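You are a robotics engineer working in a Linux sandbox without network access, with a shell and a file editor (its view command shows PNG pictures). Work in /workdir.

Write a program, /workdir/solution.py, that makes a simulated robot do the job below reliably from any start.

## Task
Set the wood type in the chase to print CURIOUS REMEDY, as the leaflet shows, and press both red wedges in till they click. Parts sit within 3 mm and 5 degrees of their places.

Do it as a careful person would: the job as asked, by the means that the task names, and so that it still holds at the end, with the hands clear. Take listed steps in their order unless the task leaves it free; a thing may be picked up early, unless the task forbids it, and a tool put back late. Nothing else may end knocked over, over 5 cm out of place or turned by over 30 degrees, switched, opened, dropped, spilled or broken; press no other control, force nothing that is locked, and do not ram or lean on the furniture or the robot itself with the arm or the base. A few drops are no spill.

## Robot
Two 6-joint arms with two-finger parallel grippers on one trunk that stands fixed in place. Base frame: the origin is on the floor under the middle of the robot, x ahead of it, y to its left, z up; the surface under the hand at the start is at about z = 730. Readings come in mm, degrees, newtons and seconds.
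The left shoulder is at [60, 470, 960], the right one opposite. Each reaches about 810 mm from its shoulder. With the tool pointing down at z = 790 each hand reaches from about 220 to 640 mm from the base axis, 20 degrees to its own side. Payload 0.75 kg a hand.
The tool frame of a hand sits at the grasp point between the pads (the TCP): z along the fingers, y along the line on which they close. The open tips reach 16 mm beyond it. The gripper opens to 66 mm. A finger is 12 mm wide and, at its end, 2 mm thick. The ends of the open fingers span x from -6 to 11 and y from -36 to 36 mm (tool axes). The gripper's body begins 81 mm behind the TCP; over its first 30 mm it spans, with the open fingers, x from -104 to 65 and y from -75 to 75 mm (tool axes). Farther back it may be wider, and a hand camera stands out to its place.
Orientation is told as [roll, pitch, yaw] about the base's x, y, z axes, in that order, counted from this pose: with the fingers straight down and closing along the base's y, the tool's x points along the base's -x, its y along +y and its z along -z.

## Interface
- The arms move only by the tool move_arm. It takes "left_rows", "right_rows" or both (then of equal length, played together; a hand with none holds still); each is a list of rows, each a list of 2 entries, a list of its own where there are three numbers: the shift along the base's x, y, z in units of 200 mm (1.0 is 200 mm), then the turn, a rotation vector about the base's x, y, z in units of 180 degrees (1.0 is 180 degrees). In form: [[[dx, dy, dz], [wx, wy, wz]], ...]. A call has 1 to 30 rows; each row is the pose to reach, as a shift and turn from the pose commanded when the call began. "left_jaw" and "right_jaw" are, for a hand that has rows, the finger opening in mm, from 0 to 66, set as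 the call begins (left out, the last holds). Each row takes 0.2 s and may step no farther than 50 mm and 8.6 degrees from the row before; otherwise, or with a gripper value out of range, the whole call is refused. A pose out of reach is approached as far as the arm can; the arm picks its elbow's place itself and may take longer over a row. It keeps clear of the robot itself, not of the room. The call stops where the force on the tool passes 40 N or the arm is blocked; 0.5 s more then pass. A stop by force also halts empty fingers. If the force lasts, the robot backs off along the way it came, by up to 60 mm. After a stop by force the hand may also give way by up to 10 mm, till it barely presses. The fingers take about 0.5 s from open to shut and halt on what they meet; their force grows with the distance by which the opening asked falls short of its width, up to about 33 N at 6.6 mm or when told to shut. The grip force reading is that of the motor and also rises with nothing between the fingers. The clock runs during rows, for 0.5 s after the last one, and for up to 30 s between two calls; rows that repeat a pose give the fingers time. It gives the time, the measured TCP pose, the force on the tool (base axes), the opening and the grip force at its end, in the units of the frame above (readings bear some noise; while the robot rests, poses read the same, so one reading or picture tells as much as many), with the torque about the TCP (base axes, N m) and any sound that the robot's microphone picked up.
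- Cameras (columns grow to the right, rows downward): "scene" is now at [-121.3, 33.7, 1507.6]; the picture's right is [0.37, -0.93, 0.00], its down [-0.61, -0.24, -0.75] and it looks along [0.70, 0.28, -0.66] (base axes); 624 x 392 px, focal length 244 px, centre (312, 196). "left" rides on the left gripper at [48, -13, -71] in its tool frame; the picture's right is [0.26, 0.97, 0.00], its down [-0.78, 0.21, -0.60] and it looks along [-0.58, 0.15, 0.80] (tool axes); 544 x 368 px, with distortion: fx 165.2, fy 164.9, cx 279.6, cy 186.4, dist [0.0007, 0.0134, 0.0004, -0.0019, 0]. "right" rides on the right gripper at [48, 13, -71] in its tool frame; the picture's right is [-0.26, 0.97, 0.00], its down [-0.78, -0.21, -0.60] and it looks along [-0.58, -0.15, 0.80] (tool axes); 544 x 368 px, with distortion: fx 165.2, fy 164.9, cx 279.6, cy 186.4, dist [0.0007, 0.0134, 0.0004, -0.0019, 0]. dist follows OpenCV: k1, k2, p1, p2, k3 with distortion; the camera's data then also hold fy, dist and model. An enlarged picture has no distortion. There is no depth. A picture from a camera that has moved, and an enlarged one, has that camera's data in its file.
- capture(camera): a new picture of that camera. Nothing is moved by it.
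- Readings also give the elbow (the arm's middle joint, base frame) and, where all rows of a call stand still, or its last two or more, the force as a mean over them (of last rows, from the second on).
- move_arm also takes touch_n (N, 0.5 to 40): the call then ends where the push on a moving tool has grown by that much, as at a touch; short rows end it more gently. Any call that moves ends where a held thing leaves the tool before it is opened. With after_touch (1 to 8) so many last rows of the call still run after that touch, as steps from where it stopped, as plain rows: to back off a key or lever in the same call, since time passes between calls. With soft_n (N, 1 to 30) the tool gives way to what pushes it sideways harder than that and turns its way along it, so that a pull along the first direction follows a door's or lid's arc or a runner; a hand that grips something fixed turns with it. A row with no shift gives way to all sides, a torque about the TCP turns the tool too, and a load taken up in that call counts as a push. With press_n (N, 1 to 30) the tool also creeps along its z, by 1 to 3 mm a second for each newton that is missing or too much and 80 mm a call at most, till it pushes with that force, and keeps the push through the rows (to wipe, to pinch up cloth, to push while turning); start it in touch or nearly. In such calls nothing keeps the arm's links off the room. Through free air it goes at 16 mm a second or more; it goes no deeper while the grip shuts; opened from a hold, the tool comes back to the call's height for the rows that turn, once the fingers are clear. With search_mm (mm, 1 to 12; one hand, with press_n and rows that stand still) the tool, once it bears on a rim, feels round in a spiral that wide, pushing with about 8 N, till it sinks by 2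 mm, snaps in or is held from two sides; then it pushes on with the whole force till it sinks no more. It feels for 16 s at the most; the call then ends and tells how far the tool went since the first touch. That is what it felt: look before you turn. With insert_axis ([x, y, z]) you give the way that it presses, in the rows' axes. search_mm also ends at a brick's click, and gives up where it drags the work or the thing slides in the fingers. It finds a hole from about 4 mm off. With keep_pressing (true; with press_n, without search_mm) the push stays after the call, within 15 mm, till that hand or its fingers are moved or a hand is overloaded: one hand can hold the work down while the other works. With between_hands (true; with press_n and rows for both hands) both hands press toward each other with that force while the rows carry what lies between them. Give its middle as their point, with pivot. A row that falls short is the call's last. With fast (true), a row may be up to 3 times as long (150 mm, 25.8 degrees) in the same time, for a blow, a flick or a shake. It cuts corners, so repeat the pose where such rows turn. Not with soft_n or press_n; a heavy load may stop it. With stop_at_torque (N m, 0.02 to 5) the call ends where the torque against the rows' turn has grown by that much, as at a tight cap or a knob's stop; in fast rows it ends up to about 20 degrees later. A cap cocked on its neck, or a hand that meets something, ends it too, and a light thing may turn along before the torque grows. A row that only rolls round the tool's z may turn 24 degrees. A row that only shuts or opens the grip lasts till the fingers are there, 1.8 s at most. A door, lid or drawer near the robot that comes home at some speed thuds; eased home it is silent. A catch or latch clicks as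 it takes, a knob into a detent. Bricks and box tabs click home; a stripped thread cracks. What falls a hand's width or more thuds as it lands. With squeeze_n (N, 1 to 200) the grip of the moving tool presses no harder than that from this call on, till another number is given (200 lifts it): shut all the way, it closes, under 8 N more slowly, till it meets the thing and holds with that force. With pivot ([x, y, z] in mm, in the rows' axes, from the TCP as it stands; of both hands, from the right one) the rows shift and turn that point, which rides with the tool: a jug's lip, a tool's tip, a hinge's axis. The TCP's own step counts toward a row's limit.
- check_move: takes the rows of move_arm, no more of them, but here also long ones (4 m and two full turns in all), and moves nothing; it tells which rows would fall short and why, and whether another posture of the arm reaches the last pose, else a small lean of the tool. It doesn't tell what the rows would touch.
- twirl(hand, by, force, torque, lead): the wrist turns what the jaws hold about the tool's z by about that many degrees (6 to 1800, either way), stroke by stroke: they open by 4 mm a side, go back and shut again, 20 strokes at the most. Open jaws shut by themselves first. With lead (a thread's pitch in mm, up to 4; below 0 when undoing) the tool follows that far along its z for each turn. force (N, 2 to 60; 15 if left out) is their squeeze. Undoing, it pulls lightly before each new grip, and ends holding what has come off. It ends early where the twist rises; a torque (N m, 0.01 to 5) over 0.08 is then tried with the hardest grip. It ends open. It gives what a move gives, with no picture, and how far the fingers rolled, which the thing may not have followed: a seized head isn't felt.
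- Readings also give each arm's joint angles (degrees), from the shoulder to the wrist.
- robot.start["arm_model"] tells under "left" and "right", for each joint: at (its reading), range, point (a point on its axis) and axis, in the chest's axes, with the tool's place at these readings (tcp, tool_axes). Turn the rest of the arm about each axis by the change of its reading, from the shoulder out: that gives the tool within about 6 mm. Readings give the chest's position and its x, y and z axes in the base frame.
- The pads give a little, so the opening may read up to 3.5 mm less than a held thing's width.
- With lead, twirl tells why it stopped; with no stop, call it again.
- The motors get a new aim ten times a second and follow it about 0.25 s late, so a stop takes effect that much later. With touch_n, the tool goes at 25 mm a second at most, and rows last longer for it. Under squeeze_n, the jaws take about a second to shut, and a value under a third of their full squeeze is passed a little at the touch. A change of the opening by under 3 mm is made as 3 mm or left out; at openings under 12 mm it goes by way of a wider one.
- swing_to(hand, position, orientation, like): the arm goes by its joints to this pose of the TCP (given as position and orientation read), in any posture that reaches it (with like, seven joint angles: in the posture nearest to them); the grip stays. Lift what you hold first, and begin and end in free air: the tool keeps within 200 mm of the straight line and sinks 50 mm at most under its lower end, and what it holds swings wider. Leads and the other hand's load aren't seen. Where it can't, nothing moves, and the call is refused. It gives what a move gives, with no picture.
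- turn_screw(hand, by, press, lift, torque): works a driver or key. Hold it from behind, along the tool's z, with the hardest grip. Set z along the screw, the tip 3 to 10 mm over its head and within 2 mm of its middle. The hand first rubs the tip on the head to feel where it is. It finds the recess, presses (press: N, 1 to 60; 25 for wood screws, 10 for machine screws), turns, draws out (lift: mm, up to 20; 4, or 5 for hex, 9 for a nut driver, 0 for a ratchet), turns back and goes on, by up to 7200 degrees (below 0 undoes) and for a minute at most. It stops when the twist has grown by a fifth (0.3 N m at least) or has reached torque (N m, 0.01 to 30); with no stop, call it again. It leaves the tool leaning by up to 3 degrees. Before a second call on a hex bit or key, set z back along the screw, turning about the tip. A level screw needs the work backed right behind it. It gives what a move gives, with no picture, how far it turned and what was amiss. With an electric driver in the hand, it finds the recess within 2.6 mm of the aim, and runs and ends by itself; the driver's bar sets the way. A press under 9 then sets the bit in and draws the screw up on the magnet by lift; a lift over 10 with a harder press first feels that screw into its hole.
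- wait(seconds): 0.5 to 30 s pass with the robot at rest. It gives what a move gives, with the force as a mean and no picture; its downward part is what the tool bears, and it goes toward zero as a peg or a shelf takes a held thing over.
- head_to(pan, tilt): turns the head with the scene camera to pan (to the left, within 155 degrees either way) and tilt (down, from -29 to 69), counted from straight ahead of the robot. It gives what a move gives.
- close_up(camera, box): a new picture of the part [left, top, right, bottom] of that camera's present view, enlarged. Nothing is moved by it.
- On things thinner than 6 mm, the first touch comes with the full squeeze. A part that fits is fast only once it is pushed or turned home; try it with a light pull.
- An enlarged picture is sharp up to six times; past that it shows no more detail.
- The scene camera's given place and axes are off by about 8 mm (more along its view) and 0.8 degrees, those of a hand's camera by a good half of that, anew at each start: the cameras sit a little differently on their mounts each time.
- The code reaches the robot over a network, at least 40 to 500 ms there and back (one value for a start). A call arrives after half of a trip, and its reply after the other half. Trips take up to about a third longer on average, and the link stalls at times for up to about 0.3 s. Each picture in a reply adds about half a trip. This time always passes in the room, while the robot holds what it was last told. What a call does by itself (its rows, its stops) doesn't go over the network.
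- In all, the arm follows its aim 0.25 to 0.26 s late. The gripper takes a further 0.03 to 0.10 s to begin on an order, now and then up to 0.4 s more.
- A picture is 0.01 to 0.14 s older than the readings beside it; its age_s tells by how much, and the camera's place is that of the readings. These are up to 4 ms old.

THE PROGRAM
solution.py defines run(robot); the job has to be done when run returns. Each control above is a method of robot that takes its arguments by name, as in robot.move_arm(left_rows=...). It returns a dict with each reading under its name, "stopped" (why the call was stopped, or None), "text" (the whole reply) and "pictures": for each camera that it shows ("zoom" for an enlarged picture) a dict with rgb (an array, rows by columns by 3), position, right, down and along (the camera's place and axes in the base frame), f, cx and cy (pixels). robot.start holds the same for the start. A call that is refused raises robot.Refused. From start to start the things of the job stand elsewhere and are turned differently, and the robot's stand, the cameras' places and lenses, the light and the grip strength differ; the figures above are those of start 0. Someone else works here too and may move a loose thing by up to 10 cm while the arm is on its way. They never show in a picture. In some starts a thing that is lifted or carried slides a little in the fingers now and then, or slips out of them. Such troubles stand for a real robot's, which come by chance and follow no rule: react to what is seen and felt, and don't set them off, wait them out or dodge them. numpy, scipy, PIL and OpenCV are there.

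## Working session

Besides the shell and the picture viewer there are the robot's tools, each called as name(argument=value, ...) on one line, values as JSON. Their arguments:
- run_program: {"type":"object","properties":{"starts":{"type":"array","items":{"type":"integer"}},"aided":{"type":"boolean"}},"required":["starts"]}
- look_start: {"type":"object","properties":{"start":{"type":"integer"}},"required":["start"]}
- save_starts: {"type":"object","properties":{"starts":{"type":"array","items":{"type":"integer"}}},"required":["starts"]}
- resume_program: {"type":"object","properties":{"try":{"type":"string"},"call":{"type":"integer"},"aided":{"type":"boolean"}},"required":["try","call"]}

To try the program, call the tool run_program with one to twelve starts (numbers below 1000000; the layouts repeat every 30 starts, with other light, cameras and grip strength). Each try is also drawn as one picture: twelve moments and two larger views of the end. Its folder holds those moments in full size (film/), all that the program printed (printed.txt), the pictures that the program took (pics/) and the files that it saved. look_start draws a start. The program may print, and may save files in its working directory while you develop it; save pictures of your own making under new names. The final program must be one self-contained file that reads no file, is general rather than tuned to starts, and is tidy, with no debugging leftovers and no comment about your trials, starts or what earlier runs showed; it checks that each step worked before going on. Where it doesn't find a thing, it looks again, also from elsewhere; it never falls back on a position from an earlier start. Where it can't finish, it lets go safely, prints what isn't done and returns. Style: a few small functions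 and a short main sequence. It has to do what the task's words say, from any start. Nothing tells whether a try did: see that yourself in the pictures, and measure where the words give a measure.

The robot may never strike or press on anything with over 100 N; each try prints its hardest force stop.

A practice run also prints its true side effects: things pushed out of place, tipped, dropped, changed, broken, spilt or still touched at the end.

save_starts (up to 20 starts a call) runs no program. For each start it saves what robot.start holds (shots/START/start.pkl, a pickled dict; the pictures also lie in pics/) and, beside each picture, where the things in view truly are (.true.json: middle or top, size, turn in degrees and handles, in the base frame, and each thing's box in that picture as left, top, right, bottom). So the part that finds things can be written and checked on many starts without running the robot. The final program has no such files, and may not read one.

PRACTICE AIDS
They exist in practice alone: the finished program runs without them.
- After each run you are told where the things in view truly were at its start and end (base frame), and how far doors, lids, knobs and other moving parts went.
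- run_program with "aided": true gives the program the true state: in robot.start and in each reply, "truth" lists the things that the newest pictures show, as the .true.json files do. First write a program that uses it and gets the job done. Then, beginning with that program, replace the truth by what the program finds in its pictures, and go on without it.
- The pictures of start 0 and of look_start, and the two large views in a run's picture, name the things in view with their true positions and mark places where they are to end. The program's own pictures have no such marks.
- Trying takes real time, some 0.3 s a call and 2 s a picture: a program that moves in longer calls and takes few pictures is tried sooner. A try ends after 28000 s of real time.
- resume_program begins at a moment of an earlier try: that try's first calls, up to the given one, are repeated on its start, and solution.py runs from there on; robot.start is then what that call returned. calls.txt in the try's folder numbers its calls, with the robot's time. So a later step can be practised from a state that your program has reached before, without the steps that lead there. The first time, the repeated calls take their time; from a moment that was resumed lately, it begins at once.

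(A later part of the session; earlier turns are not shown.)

```bash
cd /workdir && wc -l src/*.py && cat build.sh && cat src/10_head.py src/20_vision.py
```

```text
  173 src/10_head.py
  340 src/20_vision.py
   83 src/25_fallen.py
  222 src/30_arm.py
  214 src/40_bench.py
  137 src/50_plan.py
  288 src/60_job.py
   39 src/90_dev.py
 1496 total
#!/bin/sh
cd /workdir && if [ "$1" = final ]; then cat src/[0-8]*.py > solution.py; else cat src/[0-9]*.py > solution.py; fi && python3 -m py_compile solution.py && rm -rf __pycache__
"""Sets CURIOUS REMEDY in wood type in the chase and locks both rows with the red wedges.

The parts are found by matching their known shapes with the pictures. Every picture from a hand
also corrects the model of that arm. Lengths are in mm and poses are 4 x 4 matrices.
"""
import itertools
from collections import namedtuple
from contextlib import suppress
from functools import cache

import cv2
import numpy as np
from numpy.linalg import inv, norm
from scipy.linalg import block_diag
from scipy.ndimage import gaussian_filter, gaussian_filter1d
from scipy.spatial import ConvexHull
from scipy.spatial.transform import Rotation

# ---------------------------------------------------------------- the forme and its parts

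# The leaflet's rows, each set from the right wall: the far one (+1), then the near one (-1).
ROWS = {1: ["star", *"CURIOUS"], -1: [*"REMEDY", "cog"]}

# Each sort's width, and the outlines of its face in tenths of a mm (x runs up the letter).
SORTS = {
    "star": (20, """83,0 28,23 -1,83 -26,25 -82,-1 -27,-24 1,-82 25,-26"""),
    "cog": (32, """137,-11 131,-2 102,13 101,32 120,55 111,77 77,71 62,85 64,118 44,127 22,104 7,102
        -5,108 -19,133 -39,129 -42,97 -60,85 -93,97 -107,82 -91,53 -98,33 -132,24 -135,3 -105,-12
        -99,-31 -120,-58 -113,-76 -101,-78 -79,-71 -60,-86 -64,-117 -45,-128 -26,-111 0,-104 18,-134
        40,-128 42,-100 54,-87 64,-85 93,-98 107,-80 92,-53 97,-37 128,-25 | 43,12 41,-18 18,-40
        -14,-40 -33,-25 -39,-12 -37,6 -20,26 1,41 25,37"""),
    "C": (26, """138,-22 141,55 128,105 63,106 65,94 105,87 120,64 125,22 120,-4 93,-33 54,-48
        20,-54 -57,-48 -89,-35 -108,-21 -120,-3 -127,18 -126,55 -108,90 -62,96 -59,109 -129,109
        -145,53 -143,-23 -117,-67 -94,-85 -68,-98 -34,-108 25,-108 79,-93 107,-74 119,-60"""),
    "D": (26, """132,58 103,89 47,109 -30,110 -97,93 -129,65 -144,25 -144,-110 -132,-109 -122,-81
        114,-81 122,-85 131,-110 145,-109 145,13 | 122,-10 119,-22 98,-30 -83,-31 -121,-22 -126,11
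        -118,30 -90,48 -36,57 27,56 64,51 91,41 116,19"""),
    "E": (24, """145,86 72,86 73,72 111,70 121,66 122,-4 108,-21 28,-22 22,-15 13,-15 12,36 42,42
        45,55 9,57 -42,56 -41,44 -9,37 -10,-12 -28,-21 -106,-21 -105,-17 -124,-12 -122,76 -67,87
        -67,100 -144,97 -145,-100 -131,-98 -126,-79 -119,-72 121,-72 130,-99 145,-99"""),
    "I": (14, """145,50 131,50 124,24 -116,24 -125,29 -132,51 -145,48 -145,-50 -132,-49 -124,-24
        -42,-23 121,-23 128,-31 131,-50 145,-50"""),
    "M": (32, """141,139 127,138 122,112 -104,112 -126,121 -131,139 -145,141 -146,42 -135,42 -124,69
        36,67 47,56 12,39 -144,-9 -144,-18 45,-77 44,-89 11,-94 -117,-94 -125,-90 -132,-69 -145,-67
        -145,-137 -133,-136 -128,-116 -110,-111 94,-112 116,-116 128,-136 139,-136 140,-59 -48,1
        138,61"""),
    "O": (26, """146,11 133,54 118,74 97,90 43,108 -31,109 -83,97 -120,72 -142,35 -146,-15 -132,-59
        -101,-90 -40,-110 36,-110 88,-97 124,-70 138,-44 | 129,9 123,-23 110,-39 80,-53 42,-58
        -37,-59 -81,-51 -103,-40 -118,-28 -123,-2 -116,17 -82,51 -28,59 49,58 83,52 110,40
        120,30"""),
    "R": (26, """144,-110 143,13 133,41 119,59 89,73 43,74 8,63 -16,34 -121,86 -131,109 -145,110
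        -145,46 -18,-12 -20,-37 -121,-38 -131,-11 -145,-12 -145,-108 -130,-108 -125,-92 -108,-84
        97,-84 124,-89 132,-109 | 122,3 121,-37 6,-38 1,-34 3,6 28,26 87,30 110,21"""),
    "S": (26, """134,90 69,89 70,70 101,63 112,55 124,22 123,-6 111,-33 100,-45 73,-54 50,-34 24,50
        9,73 -5,90 -31,106 -51,110 -83,108 -103,100 -128,73 -143,31 -143,-50 -130,-109 -57,-109
        -55,-91 -99,-80 -112,-63 -122,-35 -125,13 -118,32 -106,52 -81,59 -63,59 -44,46 -31,19 -4,-62
        17,-90 55,-108 88,-105 117,-91 137,-60 144,-20 143,42"""),
    "U": (26, """144,109 135,110 129,90 122,85 -67,85 -112,71 -136,43 -144,18 -144,-18 -133,-48
        -107,-72 -80,-82 -55,-85 107,-85 123,-89 132,-109 144,-109 144,-8 131,-10 126,-33 120,-37
        -62,-36 -86,-30 -104,-19 -115,-1 -115,16 -98,49 -65,68 114,68 127,61 131,38 143,38"""),
    "Y": (26, """144,110 133,108 129,90 110,82 -31,26 -122,26 -130,59 -145,60 -145,-54 -132,-54
        -109,-21 -27,-21 98,-73 119,-79 131,-109 144,-111 144,-4 135,-5 128,-28 116,-29 30,5 15,16
        35,34 100,58 122,59 131,42 143,42"""),
}
SYMMETRIC = {"star", "cog", "I", "O", "bar", "wedge"}  # the same after half a turn
BODY, RELIEF = 20.3, 2.5  # heights of a block and of the face on it
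INNER_X, INNER_Y, WALL, FLOOR, RIM = 46.75, 103.85, 14.05, 5.9, 15.85  # the chase
ROW_X = 28.4  # from the middle of the chase to the middle of a row
ZONE = np.array([530.0, 0, 740])  # the middle of the strip of board that the hands can reach

BOARD, IRON, STONE = (108, 118, 132), (72, 72, 80), (170, 162, 150)
WOOD, BROWN, RED = (205, 165, 110), (150, 92, 52), (150, 45, 42)
INK, BLACK = (48, 46, 50), (35, 35, 35)


class Mishap(Exception):
    """A step did not work out."""


# ---------------------------------------------------------------- poses and shapes

def pose(position=(0, 0, 0), rotation=np.eye(3)):
    T = np.eye(4)
    T[:3, :3], T[:3, 3] = rotation, position
    return T


def turn(x=0, y=0, z=0):
    """The pose turned by this rotation vector, in degrees."""
    return pose(rotation=Rotation.from_rotvec([x, y, z], degrees=True).as_matrix())


def shift(x=0, y=0, z=0):
    return pose((x, y, z))


def apply(T, points):
    return np.asarray(points) @ T[:3, :3].T + T[:3, 3]


def nudge(T, step):
    """T shifted by step[:3] and turned about its own origin by step[3:] / 100 rad."""
    return pose(T[:3, 3] + step[:3], Rotation.from_rotvec(step[3:] / 100).as_matrix() @ T[:3, :3])


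def between(A, B):
    """The nudge that takes A to B."""
    spin = Rotation.from_matrix(B[:3, :3] @ A[:3, :3].T).as_rotvec()
    return np.r_[B[:3, 3] - A[:3, 3], 100 * spin]


# The ways to lie level: upright, on two sides, on the face and on the other two sides.
RESTS = [turn(), turn(x=90), turn(y=90), turn(x=180), turn(x=-90), turn(y=-90)]


def box(xs, ys, zs):
    return np.array(list(itertools.product(xs, ys, zs)), float)


class Shape:
    """Coloured convex solids, perhaps with a raised face, and points along their edges."""

    def __init__(self, solids, face="", length=np.inf):
        self.solids, edges = [], []
        for corners, colour in solids:
            planes = np.unique(ConvexHull(corners).equations.round(5) + 0.0, axis=0)
            touches = abs(corners @ planes[:, :3].T + planes[:, 3]) < 0.01
            edges += [(corners[i], corners[j], False)
                      for i, j in itertools.combinations(range(len(corners)), 2)
                      if (touches[i] & touches[j]).sum() > 1]
            self.solids.append((planes, np.array(colour, float)))
        self.loops = [np.array([[*p.split(","), 10 * BODY] for p in loop.split()], float) / 10
                      for loop in face.split("|") if loop]
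        edges += [(a, b, True) for loop in self.loops for a, b in zip(loop, np.roll(loop, -1, 0))]
        counts = [int(norm(b - a)) + 1 for a, b, _ in edges]
        rows = np.array([[*a + (b - a) * (i + 0.5) / count, *(b - a) / count, inked]
                         for (a, b, inked), count in zip(edges, counts) for i in range(count)])
        rows = rows[abs(rows[:, 1]) < length / 2]
        self.points, self.tangents, self.inked = rows[:, :3], rows[:, 3:6], rows[:, 6] > 0
        self.solid_corners = [corners for corners, _ in solids]
        self.corners = np.vstack(self.solid_corners)
        self.size = np.ptp(self.corners, axis=0)
        self.radius = norm(self.size) / 2
        self.surface = self.points + np.outer(self.inked, (0, 0, RELIEF))

    def lying(self, spin):
        """The pose in which, so turned, it touches a level top with its middle over the origin."""
        x, y, _ = apply(spin, self.corners).mean(0)
        return shift(-x, -y, -apply(spin, self.surface)[:, 2].min()) @ spin


def chase_shape():
    x, y = INNER_X + WALL, INNER_Y + WALL
    solids = [(box((-x, x), (-y, y), (0, FLOOR - 0.1)), IRON),
              (box((1 - x, x - 1), (1 - y, y - 1), (FLOOR - 1, FLOOR)), STONE)]
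    for s in (-1, 1):
        solids += [(box((s * INNER_X, s * x), (-y, y), (FLOOR, RIM)), IRON),
                   (box((-10.35, 10.35), (s * (INNER_Y + 6.4), s * y), (FLOOR, RIM)), IRON),
                   (box((s * 10.35, s * INNER_X), (INNER_Y, y), (FLOOR, RIM)), IRON),
                   (box((s * 10.35, s * INNER_X), (-INNER_Y, -y), (FLOOR, RIM)), IRON),
                   (box((s * 12.4, s * 44.4), (88.6, 103.1), (FLOOR, FLOOR + 0.05)), RED),
                   (box((s * 16.3, s * 40.5), (106.8, 114.9), (RIM, RIM + 0.05)), RED)]
    return Shape(solids, length=2 * y - 1)  # its outer ends cannot be told from their shadows


SHAPES = {name: Shape([(box((-18, 18), (-width / 2, width / 2), (0, BODY)), WOOD)], face)
          for name, (width, face) in SORTS.items()}
SHAPES["bar"] = Shape([(box((-10, 10), (-109.9, 109.9), (0, 12)), BROWN)])
SHAPES["wedge"] = Shape([(np.vstack([box((-17.65, 17.65), (-4.7, 4.7), (0,)),
                                     box((-17.65, 17.65), (-8, 8), (7.75, 20.7))]), RED)])
SHAPES["chase"] = chase_shape()


# ---------------------------------------------------------------- seeing

def slack(*sigmas):
    """The covariance of a nudge: how far a thing may lie from where it is thought to be."""
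    return np.diag(np.square(sigmas, dtype=float))


FIXED = slack(0.01, 0.01, 0.01, 0.01, 0.01, 0.01)
KNOWN = slack(0.7, 0.7, 0.02, 0.02, 0.02, 2)
ROUGH = slack(2, 2, 0.02, 0.02, 0.02, 4)
VAGUE = slack(4, 4, 0.02, 0.02, 0.02, 12)
TOSSED = slack(4, 4, 4, 15, 15, 10)
HUE_FIRST = np.eye(3) - 0.6 / 3  # plays down brightness, which shadows change
SURE = 0.92  # a score that only a thing which is really there reaches
DICE = np.random.default_rng(0)


class Thing:
    """A shape at a pose. A fit tells how many edge points show and what share of them agrees."""

    def __init__(self, name, T, slack=KNOWN, shape=None):
        self.name, self.T, self.slack, self.shape = name, T, slack, shape or SHAPES[name]
        self.shown = self.agrees = 0
        self.fallen = False

    @property
    def middle(self):
        return apply(self.T, (0, 0, self.shape.size[2] / 2))

    @property
    def rest(self):
        """The number of the way in which it lies; 0 is upright."""
        return np.argmax([rest[2, :3] @ self.T[2, :3] for rest in RESTS])

    def is_at(self, T, within):
        """Whether all corners lie within so many mm, along x, y and z, of where T puts them."""
        corners = self.shape.corners
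        return any((abs(apply(inv(T @ turn(z=flip)) @ self.T, corners) - corners) < within).all()
                   for flip in ((0, 180) if self.name in SYMMETRIC else (0,)))


class View:
    """A picture without distortion and its camera's pose T, whose slack a fit narrows."""

    def __init__(self, image, f, centre, T):
        self.image, self.f, self.centre, self.T = image, f, np.array(centre), T
        self.slack = self.fitted = FIXED
        self.hidden = np.zeros(image.shape[:2], np.uint8)

    def project(self, points):
        local = (points - self.T[:3, 3]) @ self.T[:3, :3]
        return self.centre + self.f * local[..., :2] / np.maximum(local[..., 2:], 1e-3)

    def rays(self, pixels):
        rays = np.c_[(pixels - self.centre) / self.f, np.ones(len(pixels))] @ self.T[:3, :3].T
        return rays / norm(rays, axis=1, keepdims=True)

    def pixels(self):
        return np.indices(self.hidden.shape)[::-1].reshape(2, -1).T

    def shows(self, pixels):
        """Which of the pixels lie in the picture, and not on a finger."""
        inside = ((pixels > 4) & (pixels < np.subtract(self.hidden.shape[::-1], 5))).all(1)
        inside[inside] = self.hidden[tuple(pixels[inside].astype(int).T[::-1])] == 0
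        return inside

    def frames(self, place, span):
        return self.shows(self.project(place + box(*[(-span, span)] * 2, (0, 25)))).all()

    def cover(self, mask, points, margin):
        outline = cv2.convexHull(self.project(points).clip(-3e4, 3e4).astype(np.int32))
        cv2.fillConvexPoly(mask, outline, 1)
        cv2.polylines(mask, [outline], True, 1, int(2 * margin))

    def overhead(self, centre, span, grain):
        """The picture as if the camera looked straight down, at grain mm a pixel about centre."""
        half = int(span / grain)
        top = View(np.zeros((2 * half + 1, 2 * half + 1)), (self.T[2, 3] - centre[2]) / grain,
                   (0, 0), pose(self.T[:3, 3], np.diag([1, -1, -1])))
        top.centre = half - top.project(centre)
        source = self.project(self.T[:3, 3] + top.rays(top.pixels())).astype(np.float32)
        blur = 0.3 * grain * self.f / norm(centre - self.T[:3, 3])
        top.image = cv2.remap(cv2.GaussianBlur(self.image, (0, 0), blur),
                              source.reshape(*top.hidden.shape, 2), None, cv2.INTER_LINEAR,
                              borderValue=BOARD)
        return top


def view_of(picture):
    rgb, f, centre = picture["rgb"], picture["f"], np.array([picture["cx"], picture["cy"]])
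    if "dist" in picture:
        lens = [np.array([[f, 0, centre[0]], [0, fy, centre[1]], [0, 0, 1]])
                for fy in (picture["fy"], f)]
        rgb = cv2.undistort(rgb, lens[0], np.array(picture["dist"]), None, lens[1])
    axes = np.transpose([picture["right"], picture["down"], picture["along"]])
    return View(rgb.astype(np.float32), f, centre - 0.5,
                pose(picture["position"], Rotation.from_matrix(axes).as_matrix()))


def cast(things, eye, rays):
    """For each ray, the distance to the first thing that it meets and the colour there."""
    depth, colours = np.full(len(rays), 1e5), np.tile(np.array(BOARD, float), (len(rays), 1))
    for thing in things:
        miss = norm(np.cross(rays, thing.middle - eye), axis=1)
        near = np.flatnonzero(miss < thing.shape.radius + 1)
        origin, local = apply(inv(thing.T), eye), rays[near] @ thing.T[:3, :3]
        for planes, colour in thing.shape.solids if len(near) else ():
            slope = planes[:, :3] @ local.T + 1e-9
            reach = -(planes[:, :3] @ origin + planes[:, 3])[:, None] / slope
            entries = np.where(slope < 0, reach, -1e5)
            entry, leave = entries.max(0), np.where(slope > 0, reach, 1e5).min(0)
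            hit = (0 < entry) & (entry < leave) & (entry < depth[near])
            faces = entries[:, hit].argmax(0)
            light = 0.55 + 0.45 * (planes[faces, :3] @ thing.T[2, :3]).clip(-0.3, 1)
            grazed = (slope[faces, hit] > -0.2) & (light < 0.8)  # such a side looks grey
            depth[near[hit]] = entry[hit]
            colours[near[hit]] = light[:, None] * np.where(grazed[:, None], BOARD, colour)
    return depth, colours


def render(view, things):
    """For each pixel, the distance to the things and the colour that they would show."""
    eye, rays, size = view.T[:3, 3], view.rays(view.pixels()), view.hidden.shape
    depth, colours = cast(things, eye, rays)
    for thing, height in itertools.product(things, (0.3, 1)):
        if thing.shape.loops:
            T = thing.T @ shift(z=height * RELIEF)
            face = [(16 * view.project(apply(T, loop))).clip(-1e6, 1e6).astype(np.int32)
                    for loop in thing.shape.loops]
            ink = np.flatnonzero(cv2.fillPoly(0 * view.hidden, face, 1, cv2.LINE_8, 4))
            reach = (apply(T, (0, 0, BODY)) - eye) @ T[:3, 2] / (rays[ink] @ T[:3, 2])
            colours[ink[(0 < reach) & (reach < depth[ink] + 1)]] = INK
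    return depth.reshape(size), colours.reshape(*size, 3).astype(np.float32)


def visible_edges(view, things, others=()):
    """Edge points that should show: owner, own place, normal in the picture, colours beside."""
    eye, parts = view.T[:3, 3], []
    for k, thing in enumerate(things):
        own, tangents, inked = thing.shape.points.copy(), thing.shape.tangents, thing.shape.inked
        sights = apply(inv(thing.T), eye) - own
        slanted = inked & (sights[:, 2] < 0.45 * norm(sights, axis=1))
        own[inked & (np.cross(tangents, sights)[:, 2] > 0), 2] += RELIEF
        parts.append((np.full(len(own), k), own, apply(thing.T, own),
                      tangents @ thing.T[:3, :3].T, inked, slanted))
    owner, own, points, tangents, inked, slanted = map(np.concatenate, zip(*parts))
    pixels = view.project(points)
    strides = view.project(points + tangents) - pixels
    evenly = norm(strides, axis=1) > 3.5 * (0.618 * np.arange(len(points)) % 1) + 0.1
    evenly &= view.shows(pixels) & ~slanted
    owner, own, points, inked, pixels, strides = [
        c[evenly] for c in (owner, own, points, inked, pixels, strides)]
    normals = strides[:, ::-1] * (-1, 1) / norm(strides, axis=1, keepdims=True)
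    rays = view.rays(np.vstack([pixels, pixels - 1.5 * normals, pixels + 1.5 * normals]))
    depth, colours = cast([*things, *others], eye, rays)
    _, before, after = colours.reshape(3, -1, 3)
    before[inked] = INK
    clear = depth[:len(points)] > norm(points - eye, axis=1) - 0.5
    clear &= (norm(np.log(after / before), axis=1) > 0.3) & (norm(after - before, axis=1) > 25)
    return [c[clear] for c in (owner, own, pixels, normals, before, after)]


def find_edges(view, pixels, normals, before, after, reach):
    """Places along each normal, and how much each looks like the expected change of colour."""
    steps = np.arange(-reach - 3, reach + 3.1, 0.5)
    lines = pixels[:, None] + steps[:, None] * normals[:, None]
    aside = normals[:, None, ::-1] * (-1, 1)
    profile = sum(cv2.remap(view.image, (lines + k * aside).astype(np.float32), None,
                            cv2.INTER_LINEAR, borderMode=cv2.BORDER_REPLICATE)
                  for k in (-1, 0, 1)) / 3
    contrast = (after - before) @ HUE_FIRST @ HUE_FIRST
    slope = gaussian_filter1d(np.einsum("nmc,nc->nm", profile, contrast), 1.6, order=1)
    left, mid, right = slope[:, 4:-6], slope[:, 5:-5], slope[:, 6:-4]
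    rows, columns = peaks = np.nonzero((mid > left) & (mid >= right) & (mid > 0))
    change = np.diff(np.log(profile[rows, [columns + 1, columns + 9]] + 20), axis=0)[0] @ HUE_FIRST
    wanted = (np.log((after + 20) / (before + 20)) @ HUE_FIRST)[rows]
    doubt = 0.8 * wanted.std(1)  # the more the hues differ, the less the brightness matters
    wanted += (change - wanted).mean(1).clip(-doubt, doubt)[:, None]
    size = norm(wanted, axis=1)
    along = (change * wanted).sum(1) / size
    alike = along > np.maximum(0.25 * size, 0.7 * norm(change, axis=1))
    places, scores = np.zeros(mid.shape), np.zeros(mid.shape)
    places[peaks] = steps[columns + 5] + (left - right)[peaks] / (left - 2 * mid + right)[peaks] / 4
    scores[peaks] = alike * np.minimum(along / size, 1) ** 2
    return places, scores


def linearise(view, things, owner, own, normals):
    """Pixels and depths of edge points, and how a nudge of camera or things moves them across."""
    frames = np.array([thing.T for thing in things])[owner]
    levers = np.einsum("nij,nj->ni", frames[:, :3, :3], own)
    sights = levers + frames[:, :3, 3] - view.T[:3, 3]
    local = sights @ view.T[:3, :3]
    pull = np.c_[normals, -(normals * local[:, :2]).sum(1) / local[:, 2]]
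    pull = view.f / local[:, 2:] * pull @ view.T[:3, :3].T
    slopes = np.zeros((len(owner), 1 + len(things), 6))
    slopes[:, 0] = -np.c_[pull, np.cross(sights, pull) / 100]
    slopes[np.arange(len(owner)), owner + 1] = np.c_[pull, np.cross(levers, pull) / 100]
    return view.project(sights + view.T[:3, 3]), local[:, 2], slopes.reshape(len(owner), -1)


def fit(view, things, others=(), tries=1, enough=0.68):
    """Moves the camera and the things, within their slack, till their edges match the picture.

    The others only stand in the way. While the match is poor, it tries again from other poses.
    Returns the share of the edge points that agree.
    """
    movers = [view, *things]
    starts, covariance = [m.T for m in movers], block_diag(*[m.slack for m in movers])
    prior, results = inv(covariance), []

    def place(step):
        for mover, start, part in zip(movers, starts, step.reshape(-1, 6)):
            mover.T = nudge(start, part)

    def descend(step, bolds):
        place(step)
        for bold in bolds:
            owner, own, pixels, normals, before, after = visible_edges(view, things, others)
            if len(owner) < 10:
                return 0, 0 * step, prior, np.zeros((4, len(things)))
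            slopes = linearise(view, things, owner, own, normals)[2]
            reach = np.hypot(2, bold * np.sqrt((slopes @ covariance * slopes).sum(1))).clip(0, 60)
            places, scores = find_edges(view, pixels, normals, before, after, int(reach.max()) + 1)
            for narrow in (0.45, 0.35, 0.27, 0.2):
                now, depth, slopes = linearise(view, things, owner, own, normals)
                misses = places - ((now - pixels) * normals).sum(1)[:, None]
                scale = np.maximum(0.5, narrow * reach)
                odds = scores / (4 + (misses / scale[:, None]) ** 2)
                best = np.arange(len(owner)), odds.argmax(1)
                trust = scores[best] * odds[best] / (odds.sum(1) + 3e-4)
                weighted = slopes.T * trust / (8 * (scale ** 2 + misses[best] ** 2))
                normal = weighted @ slopes + prior
                step = step + np.linalg.solve(normal, weighted @ misses[best] - prior @ step)
                place(step)
        agree = (scores[best] > 0) & (abs(misses[best]) < np.maximum(0.7, 0.3 * view.f / depth))
        outline = np.ptp(after / before, axis=1) > 0.001  # not just a change of shade
        inked = outline & (before == INK).all(1)
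        counts = [np.bincount(owner[chosen], minlength=len(things))
                  for chosen in (outline, outline & agree, inked, inked & agree)]
        return agree[outline].mean() if outline.any() else 0, step, normal, np.array(counts)

    draws = DICE.multivariate_normal(np.zeros(len(prior)), covariance, tries)
    draws[0] = draws[:, 6 + 6 * (view.slack is FIXED):] = 0
    for draw in draws:
        results.append(descend(draw, (3, 2.2, 1.5, 1, 0.6, 0.3, 0.1, 0)))
        if results[-1][0] > enough:
            break
    share, step, normal, counts = max(results, key=lambda result: result[0])
    place(step)
    view.fitted = inv(normal)[:6, :6]
    for thing, shown, agreeing, inked, read in zip(things, *counts):
        thing.shown, thing.agrees = shown, min(agreeing / max(shown, 1), (2 * read + 4) / (inked + 4))
    return share


def hues(image):
    return (np.log(image + 20) @ HUE_FIRST).astype(np.float32)


def likeness(view, thing, image, others=()):
    """How well the thing and a margin, as the view would show them, match at places in image."""
    depth, drawn = render(view, [thing])
    mask = cv2.dilate(((depth < 1e5) | (drawn == INK).all(2)).astype(np.uint8), np.ones((7, 7)))
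    drawn = render(view, [thing, *others])[1] if others else drawn
    return cv2.matchTemplate(hues(image), hues(cv2.GaussianBlur(drawn, (0, 0), 0.6)),
                             cv2.TM_CCOEFF_NORMED, mask=mask)


def best_guess(view, name, place, span):
    """The score and the pose at which the named thing, upright, matches best near place."""
    shape, guesses = SHAPES[name], []
    grain, centre = max(1.25, shape.radius / 40), place + (0, 0, shape.size[2] / 2)
    whole = view.overhead(centre, shape.radius + 5 + span, grain)
    frame = view.overhead(centre, shape.radius + 5, grain)
    for yaw in np.arange(0, 180 if name in SYMMETRIC else 360, 140 * grain / shape.radius):
        T = pose(place) @ turn(z=yaw)
        scores = likeness(frame, Thing(name, T), whole.image)
        _, score, _, peak = cv2.minMaxLoc(np.nan_to_num(scores, posinf=0))
        x, y = grain * (np.array(peak) - len(scores) // 2)
        guesses.append((score, shift(x, -y) @ T))
    return max(guesses, key=lambda guess: guess[0])


def rate(view, thing, others, tries=1):
    """Fits the thing and scores it: over SURE if it is there."""
    fit(view, [thing], others, tries)
    top = view.overhead(thing.middle, thing.shape.radius + 5, max(0.6, thing.shape.radius / 100))
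    return likeness(top, thing, top.image, others).item() + thing.agrees / 2


def candidates(view, names, place, span, others):
    """Named things that might stand near place, with their scores."""
    guesses = sorted(((*best_guess(view, name, place, span), name) for name in names),
                     key=lambda guess: -guess[0])
    for _, T, name in guesses[:3]:
        for flip in (0,) if name in SYMMETRIC else (0, 180):
            thing = Thing(name, T @ turn(z=flip), ROUGH)
            yield rate(view, thing, others), thing


def warm(view, known):
    """A mask of the wood and red in the view, less the known things."""
    red, _, blue = cv2.split(cv2.GaussianBlur(view.image, (0, 0), 1))
    covered = view.hidden.copy()
    for thing in known:
        view.cover(covered, apply(thing.T, thing.shape.corners), 2)
    mask = (red - blue > 0.17 * (red + blue)) & (red > 45) & (covered == 0)
    return cv2.morphologyEx(mask.astype(np.uint8), cv2.MORPH_CLOSE, np.ones((7, 7)))


def patches(view, mask, height):
    """Place, at that height, and half extent of each patch of the mask that could be a part."""
    mask = cv2.morphologyEx(mask.astype(np.uint8), cv2.MORPH_OPEN, np.ones((9, 9)))
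    for outline in cv2.findContours(mask, cv2.RETR_EXTERNAL, cv2.CHAIN_APPROX_NONE)[0]:
        rays = view.rays(outline[:, 0])
        if rays[:, 2].max() < -0.3:
            points = view.T[:3, 3] + rays * (height - view.T[2, 3]) / rays[:, 2:]
            place, span = (points.min(0) + points.max(0)) / 2, np.ptp(points, axis=0).max() / 2
            if span < 160 and abs(place[0] - ZONE[0]) < 260:
                yield place, span


def relief_map(things, margin=4, lift=2):
    """A function that gives the height at some points, with all things made wider and taller.

    The first of the things stands on the board.
    """
    heights = np.full((1200, 2000), things[0].T[2, 3], np.float32)
    solids = [apply(thing.T, corners) + (0, 1000, lift + RELIEF * bool(thing.shape.loops))
              for thing in things for corners in thing.shape.solid_corners]
    for corners in sorted(solids, key=lambda corners: corners[:, 2].max()):
        outline = cv2.convexHull(corners[:, 1::-1].round().astype(np.int32))
        cv2.fillConvexPoly(heights, outline, corners[:, 2].max())
    widen = cv2.dilate if margin > 0 else cv2.erode
    heights = widen(heights, np.ones((2 * abs(margin) + 1,) * 2))
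    return lambda points: heights[(points[..., 0] + 0.5).astype(int).clip(0, 1199),
                                  (points[..., 1] + 1000.5).astype(int).clip(0, 1999)]
```

```bash
cd /workdir && cat src/25_fallen.py src/30_arm.py
```

```text
# ---------------------------------------------------------------- parts that have fallen

PALETTE = np.array([BOARD, WOOD, BROWN, RED])  # all greys count as the first
QUARTER_TURNS = Rotation.create_group("O").as_matrix()


def tints(colours):
    return -np.diff(np.log(np.add(colours, 20.0)))


def kind_of(colours):
    return norm(tints(colours)[..., None, :] - tints(PALETTE), axis=-1).argmin(-1)


def evidence(view, known):
    """For each pixel, the distance to the known things, and the odds of each kind of colour.

    Odds run from -1 to 1, against what those things would show. The view itself teaches the hues.
    """
    depth, drawn = render(view, known)
    seen, usual = [np.moveaxis((25 * tints(colours) + 12).astype(int).clip(0, 47), -1, 0)
                   for colours in (cv2.GaussianBlur(view.image, (0, 0), 0.7), PALETTE)]
    expected, (counts, prior) = kind_of(drawn), np.zeros((2, len(PALETTE), 48, 48))
    np.add.at(counts, (expected, *seen), view.hidden == 0)
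    prior[(range(len(PALETTE)), *usual)] = 300
    counts = gaussian_filter(counts, (0, 0.7, 0.7)) + gaussian_filter(prior, (0, 2.5, 2.5))
    odds = np.log(counts / counts.sum((1, 2), keepdims=True) + 1e-4)[:, seen[0], seen[1]]
    odds = ((odds - np.take_along_axis(odds, expected[None], 0)) / 1.5).clip(-1, 1)
    odds[:, [0, -1]] = odds[:, :, [0, -1]] = odds[:, view.hidden > 0] = 0
    return depth, odds


def skin(shape):
    """Points spread over a part, from its middle, with their normals and kinds of colour."""
    (planes, colour), step = shape.solids[0], shape.radius ** 0.5 / 1.8
    grid = box(*[size * (np.arange(0.5, count) / count - 0.5)
                 for size, count in zip(shape.size, np.round(shape.size / step))])
    gaps = (grid + (0, 0, shape.size[2] / 2)) @ planes[:, :3].T + planes[:, 3]
    rows, faces = np.nonzero((gaps > -step) & (gaps.max(1, keepdims=True) < 0))
    normals = planes[faces, :3]
    points, inked = grid[rows] - gaps[rows, faces, None] * normals, np.zeros(len(rows), bool)
    for loop in shape.loops:
        outline = loop[:, :2].astype(np.float32)
        inked ^= [cv2.pointPolygonTest(outline, (x, y), False) > 0 for x, y, _ in points]
    inked &= normals[:, 2] > 0.9
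    return points + np.outer(inked, (0, 0, RELIEF)), normals, kind_of(colour) * ~inked


def locate(views, name, place, known, size=600):
    """The part near place, lying any way, whose outlines fit the views best, and a score up to 1.

    Poses are bred: the best tenth stays, and the rest are its shifted and turned copies.
    """
    shape, height = SHAPES[name], relief_map(known, -1, 0)
    points, normals, kinds = skin(shape)
    sightings = [(view, *evidence(view, known)) for view in views]

    def judge(spins, middles):
        spots, outward = points @ spins.swapaxes(1, 2), normals @ spins.swapaxes(1, 2)
        spots += middles[:, None]
        scores = 0.01 * spins[:, 2, 2] - 0.006 * abs((spots[..., 2] - height(spots)).min(1))
        for view, depth, odds in sightings:
            sights, last = view.T[:3, 3] - spots, np.subtract(depth.shape[::-1], 1)
            u, v = np.moveaxis(view.project(spots).round().clip(0, last).astype(int), 2, 0)
            reach = norm(sights, axis=2)
            areas = (sights * outward).sum(2).clip(0) * norm(view.T[:3, 3] - place) ** 2 / reach ** 3
            scores += 4 * (areas * (reach < depth[v, u] + 1) * odds[kinds, v, u]).mean(1) / len(views)
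        return scores

    spins, middles = Rotation.random(size, DICE).as_matrix(), np.tile(place, (size, 1))
    few = size // 10
    for scale in np.geomspace(12, 0.5, 36):
        steps = scale * DICE.normal(size=(size, 6)) * DICE.uniform(0.2, 1, (size, 1))
        steps[:few] = 0
        spins = Rotation.from_rotvec(1.25 * steps[:, 3:] / shape.radius).as_matrix() @ spins
        spins[-2 * few:] = spins[-2 * few:] @ DICE.choice(QUARTER_TURNS, 2 * few)
        middles = middles + steps[:, :3]
        scores = judge(spins, middles)
        best = np.resize(np.argsort(-scores)[:few], size)
        spins, middles = spins[best], middles[best]
    return scores.max(), Thing(name, pose(middles[0], spins[0]) @ shift(z=-shape.size[2] / 2))


# ---------------------------------------------------------------- the arms

DOWN = turn(y=180)  # the tool with its fingers straight down
TIP = shift(4.7, 0, 15.8)  # the point between the ends of the fingers, from the TCP
SPAN = 605.9  # from shoulder to wrist with the elbow straight
HAND = 215.6  # from wrist to finger ends
STIFFNESS = np.array([1.5, 3.0, 3.0, 0.3, 0.5, 0.2])  # of the joints, N m a degree
Stop = namedtuple("Stop", "T pace force", defaults=(25, (0, 0, 0)))  # pace is in mm a row
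NEAR = [80, 0, 480, 270]  # the part of a hand's picture that shows the work


def finger(gap, side, body=False):
    """Corners of a finger's end or, generously, of its body; the origin is between the ends."""
    sections = ([(-26, 17, 5, 25, -53), (-35, 22, 6, 30, -68)] if body else
                [(-5, 5, -0.1, 1.6, 0), (-23.4, 14.8, 4.9, 24.7, -51.6)])
    return np.vstack([box((x0, x1), side * (gap / 2 + np.array([y0, y1])), (z,))
                      for x0, x1, y0, y1, z in sections])


class Arm:
    """One arm: its model, the errors of that model, and moves that allow for its soft joints."""

    def __init__(self, robot, side):
        self.robot, self.side = robot, side
        start, used = robot.start, [0, 1, 3, 4, 5, 6]
        model = start["arm_model"][side]
        chest = pose(start["chest position"], np.transpose(start["chest axes"]))
        self.points = apply(chest, model["point"])[used]
        axes = np.array(model["axis"])[used] @ chest[:3, :3].T
        self.axes = axes / norm(axes, axis=1, keepdims=True)
        self.limits = (np.array(model["range"])[used] + (0.5, -0.5)).T
        self.q = self.zero = np.array(model["at"])[used]
        axes = Rotation.from_matrix(np.transpose(model["tool_axes"])).as_matrix()
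        self.rest = chest @ pose(model["tcp"], axes)
        self.aim = self.held = self.grip = None
        self.parked = self.clicked = False
        self.read(start)
        self.told_mount = inv(self.forward(self.q)[0]) @ view_of(start["pictures"][side]).T
        self.mount = inv(TIP) @ self.told_mount
        # Errors of the arm's foot (a nudge), of its joints (degrees) and of its hand (a nudge).
        self.errors = np.zeros(18)
        self.covariance = np.diag(np.repeat([15, 2, 2, 2, 1.5, 1], 3) ** 2.0)

    def forward(self, q):
        """The TCP's pose as read at joint angles q, and its nudge for a degree of each joint."""
        T, axes, points = np.eye(4), [], []
        spins = Rotation.from_rotvec(self.axes * (q - self.zero)[:, None], degrees=True)
        for axis, point, spin in zip(self.axes, self.points, spins.as_matrix()):
            axes.append(T[:3, :3] @ axis)
            points.append(apply(T, point))
            T = T @ pose(point - spin @ point, spin)
        T = T @ self.rest
        return T, np.radians(np.c_[np.cross(axes, T[:3, 3] - points), 100 * np.array(axes)].T)

    def inverse(self, T, q):
        """The joint angles near q at which the TCP reads T, or None."""
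        for _ in range(60):
            now, slopes = self.forward(q)
            error = between(now, T)
            if norm(error) < 0.002:
                return np.r_[q[:5], (q[5] + 180) % 360 - 180]
            step = np.linalg.solve(slopes.T @ slopes + 0.001 * np.eye(6), slopes.T @ error)
            q = q + step / max(1, abs(step).max() / 25)
            q[2] = max(q[2], 15)
        return None

    def frames(self, errors):
        shoulder = pose(self.points[1])
        return nudge(shoulder, errors[:6]) @ inv(shoulder), TIP @ nudge(np.eye(4), errors[12:])

    def tips(self, q, errors=None):
        """Where the finger ends truly are at joint readings q."""
        errors = self.errors if errors is None else errors
        foot, hand = self.frames(errors)
        return foot @ self.forward(q + errors[6:12])[0] @ hand

    def solve(self, T):
        """The joint readings that put the finger ends at T, or None."""
        foot, hand = self.frames(self.errors)
        T = inv(foot) @ T @ inv(hand)
        bearings = [np.arctan2(*(p - self.points[0])[1::-1]) for p in (T[:3, 3], self.points[4])]
        waist = self.zero[0] + self.axes[0, 2] * np.degrees(bearings[0] - bearings[1])
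        seed = np.array([waist, 30, 80, 0, 70, 0])
        spin = Rotation.from_matrix(self.forward(seed)[0][:3, :3].T @ T[:3, :3]).as_quat()
        seed[5] = np.degrees(2 * np.arctan2(spin[2], spin[3])) * self.axes[5] @ self.rest[:3, 2]
        q = self.inverse(T, seed)
        if q is None:
            return None
        q = q - self.errors[6:12]
        within = (q > self.limits[0]).all() and (q < self.limits[1]).all()
        return q if within and q[2] > 24 and q[4] > 12 else None

    @property
    def T(self):
        return self.tips(self.q)

    def read(self, reply):
        angles = Rotation.from_euler("xyz", reply[f"{self.side}_orientation"], degrees=True)
        told = pose(reply[f"{self.side}_position"], angles.as_matrix()) @ DOWN
        joints = np.delete(reply[f"{self.side}_joint angles"], 2)
        q = self.inverse(told, joints)
        self.q, self.gap = joints if q is None else q, reply[f"{self.side}_finger_gap"]
        self.clicked |= "snap" in reply["text"] or "click" in reply["text"]

    def anchor(self):
        """Rises and swings to a pose of its own choice, so that the robot's aim is known."""
        rows = [[[0, 0, z / 200], [0, 0, 0]] for z in (5, 12, 22, 34, 45)]
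        self.read(self.robot.move_arm(**{f"{self.side}_rows": rows}))
        T = shift(z=10) @ self.forward(self.q)[0]
        angles = Rotation.from_matrix((T @ DOWN)[:3, :3]).as_euler("xyz", degrees=True)
        reply = self.robot.swing_to(hand=self.side, position=T[:3, 3].tolist(),
                                    orientation=angles.tolist())
        self.read(reply)
        if reply["stopped"]:
            raise Mishap(f"the {self.side} arm is not free: {reply['stopped']}")
        self.aim = self.inverse(T, self.q)

    def lead(self, q, way, force):
        """How far the aim must lie beyond q against weight, friction and a force on the tool."""
        T, slopes = self.forward(q)
        sag = norm((T[:3, 3] - self.points[1])[:2]) / 420
        friction = np.array([0.17, 0.3 + 0.47 * sag, 0.22, 0.14, 0.18, 0.14])
        wrench = np.r_[force, np.cross(T[:3, :3] @ TIP[:3, 3], force) / 100]
        torques = np.degrees(wrench @ slopes) / 1000
        return friction * way - (0, sag, 0.33, 0, 0, 0) + torques / STIFFNESS

    def send(self, aims, jaw=None):
        """Plays these joint aims, with more between them where a step is too long for a row."""
        rows = [self.aim]
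        for aim in np.clip(aims, *self.limits):
            step = between(self.forward(rows[-1])[0], self.forward(aim)[0])
            count = int(max(norm(step[:3]) / 45, norm(step[3:]) / 13.5)) + 1
            rows += list(np.linspace(rows[-1], aim, count + 1)[1:])
        for first in range(1, len(rows), 22):
            start, part = self.forward(self.aim)[0], rows[first:first + 22]
            steps = [between(start, self.forward(aim)[0]) for aim in part]
            order = {f"{self.side}_rows": [[(step[:3] / 200).tolist(),
                                            (step[3:] / 100 / np.pi).tolist()] for step in steps]}
            if jaw is not None:
                order[f"{self.side}_jaw"] = float(np.clip(jaw, 0, 66))
            reply = self.robot.move_arm(**order)
            self.read(reply)
            self.aim, self.parked = part[-1], False
            if reply["stopped"]:
                self.aim = None
                raise Mishap(f"the {self.side} arm was stopped: {reply['stopped']}")

    def move(self, *stops, jaw=None, pause=0):
        """Sets the jaws, waits some rows, and takes the finger ends through the stops."""
        if self.aim is None:
            self.anchor()
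        aims, start, pushing = [self.aim] * pause, self.q, np.zeros(3)
        for T, pace, force in stops:
            goal, here, last = self.solve(T), self.tips(start), start
            if goal is None:
                raise Mishap(f"the {self.side} arm cannot reach {T[:3, 3].round()}")
            count = int(max(norm(between(here, T)[:3]) / pace, abs(goal - start).max() / 5)) + 2
            for share in np.sin(np.linspace(0, np.pi / 2, count + 1)[1:]) ** 2:
                q = start + share * (goal - start)
                dip = max(0, min(T[2, 3], here[2, 3]) - self.tips(q)[2, 3])
                q[1] += dip / self.forward(q)[1][2, 1]
                way = np.clip((q - last) * count ** 2 / 0.3, -1, 1)
                aims.append(q + self.lead(q, way, pushing + share * (force - pushing)))
                last = q
            start, pushing = goal, np.array(force)
        self.send(aims, jaw)

    def settle(self, T, within):
        """Corrects the pose in free air till it is within so many mm of T along x, y and z."""
        goal, bias = self.solve(T), 0
        for attempt in range(4):
            if (abs(between(self.T, T)[:3]) < np.multiply(within, 1 + 0.2 * attempt)).all():
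                break
            bias = np.clip(bias + 0.3 * (goal - self.q), -0.5, 0.5)
            way = np.clip((goal - self.q) / 0.12, -1, 1)
            self.send([goal + bias + self.lead(goal, way, (0, 0, 0))])

    def snap(self, part):
        """An enlarged picture from the hand, with the fingers marked as in the way."""
        view = view_of(self.robot.close_up(camera=self.side, box=part)["pictures"]["zoom"])
        q = self.inverse(view.T @ inv(self.told_mount), self.q)
        self.q = self.q if q is None else q
        view.T = self.T @ self.mount
        for side, body in itertools.product((-1, 1), (False, True)):
            view.cover(view.hidden, apply(self.T, finger(self.gap, side, body)), 3)
        return view

    def find_fingers(self):
        """Measures where the camera sits from the outline of the open fingers."""
        for spin in (20, -40, 60, -20):
            view = self.snap([170, 100, 390, 249])
            dark = 0.33 * np.percentile(view.image, 75)
            view.image = (BLACK + 2 * np.maximum(view.image - dark, 0)).astype(np.float32)
            view.hidden[:], view.T, view.slack = 0, self.mount, slack(8, 8, 10, 0.5, 0.5, 0.5)
            fingers = Shape([(finger(self.gap, side), BLACK) for side in (-1, 1)])
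            if fit(view, [Thing("fingers", np.eye(4), FIXED, fingers)], (), 40, 0.85) > 0.75:
                self.mount = view.T
                return
            self.move(Stop(self.T @ turn(z=spin)))
        raise Mishap(f"the {self.side} hand's camera does not show its fingers")

    def play(self):
        """The slack of the held part: it can slide between the pads, but hardly across them."""
        T = self.T
        spread = block_diag(T[:3, :3], T[:3, :3])
        spread[:3, 3:] = np.cross(T[:3, :3].T, self.held.T[:3, 3] - T[:3, 3]).T / 100
        return spread @ slack(2.5, 0.6, 2.5, 1.5, 5, 1.5) @ spread.T

    def camera_slopes(self):
        here = self.T @ self.mount
        return np.transpose([between(here, self.tips(self.q, self.errors + step) @ self.mount)
                             for step in 0.01 * np.eye(18)]) / 0.01

    def learn(self, view):
        """Corrects the arm's model by a fitted view, as a Kalman filter does."""
        gain = self.covariance @ self.camera_slopes().T @ inv(view.slack)
        for _ in range(3):
            self.errors = self.errors + gain @ between(self.T @ self.mount, view.T)
        self.covariance -= gain @ (view.slack - view.fitted) @ gain.T
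        self.covariance += np.diag(np.repeat([0.25, 0.03, 0.04, 0.08, 0.1, 0.05], 3) ** 2)
```

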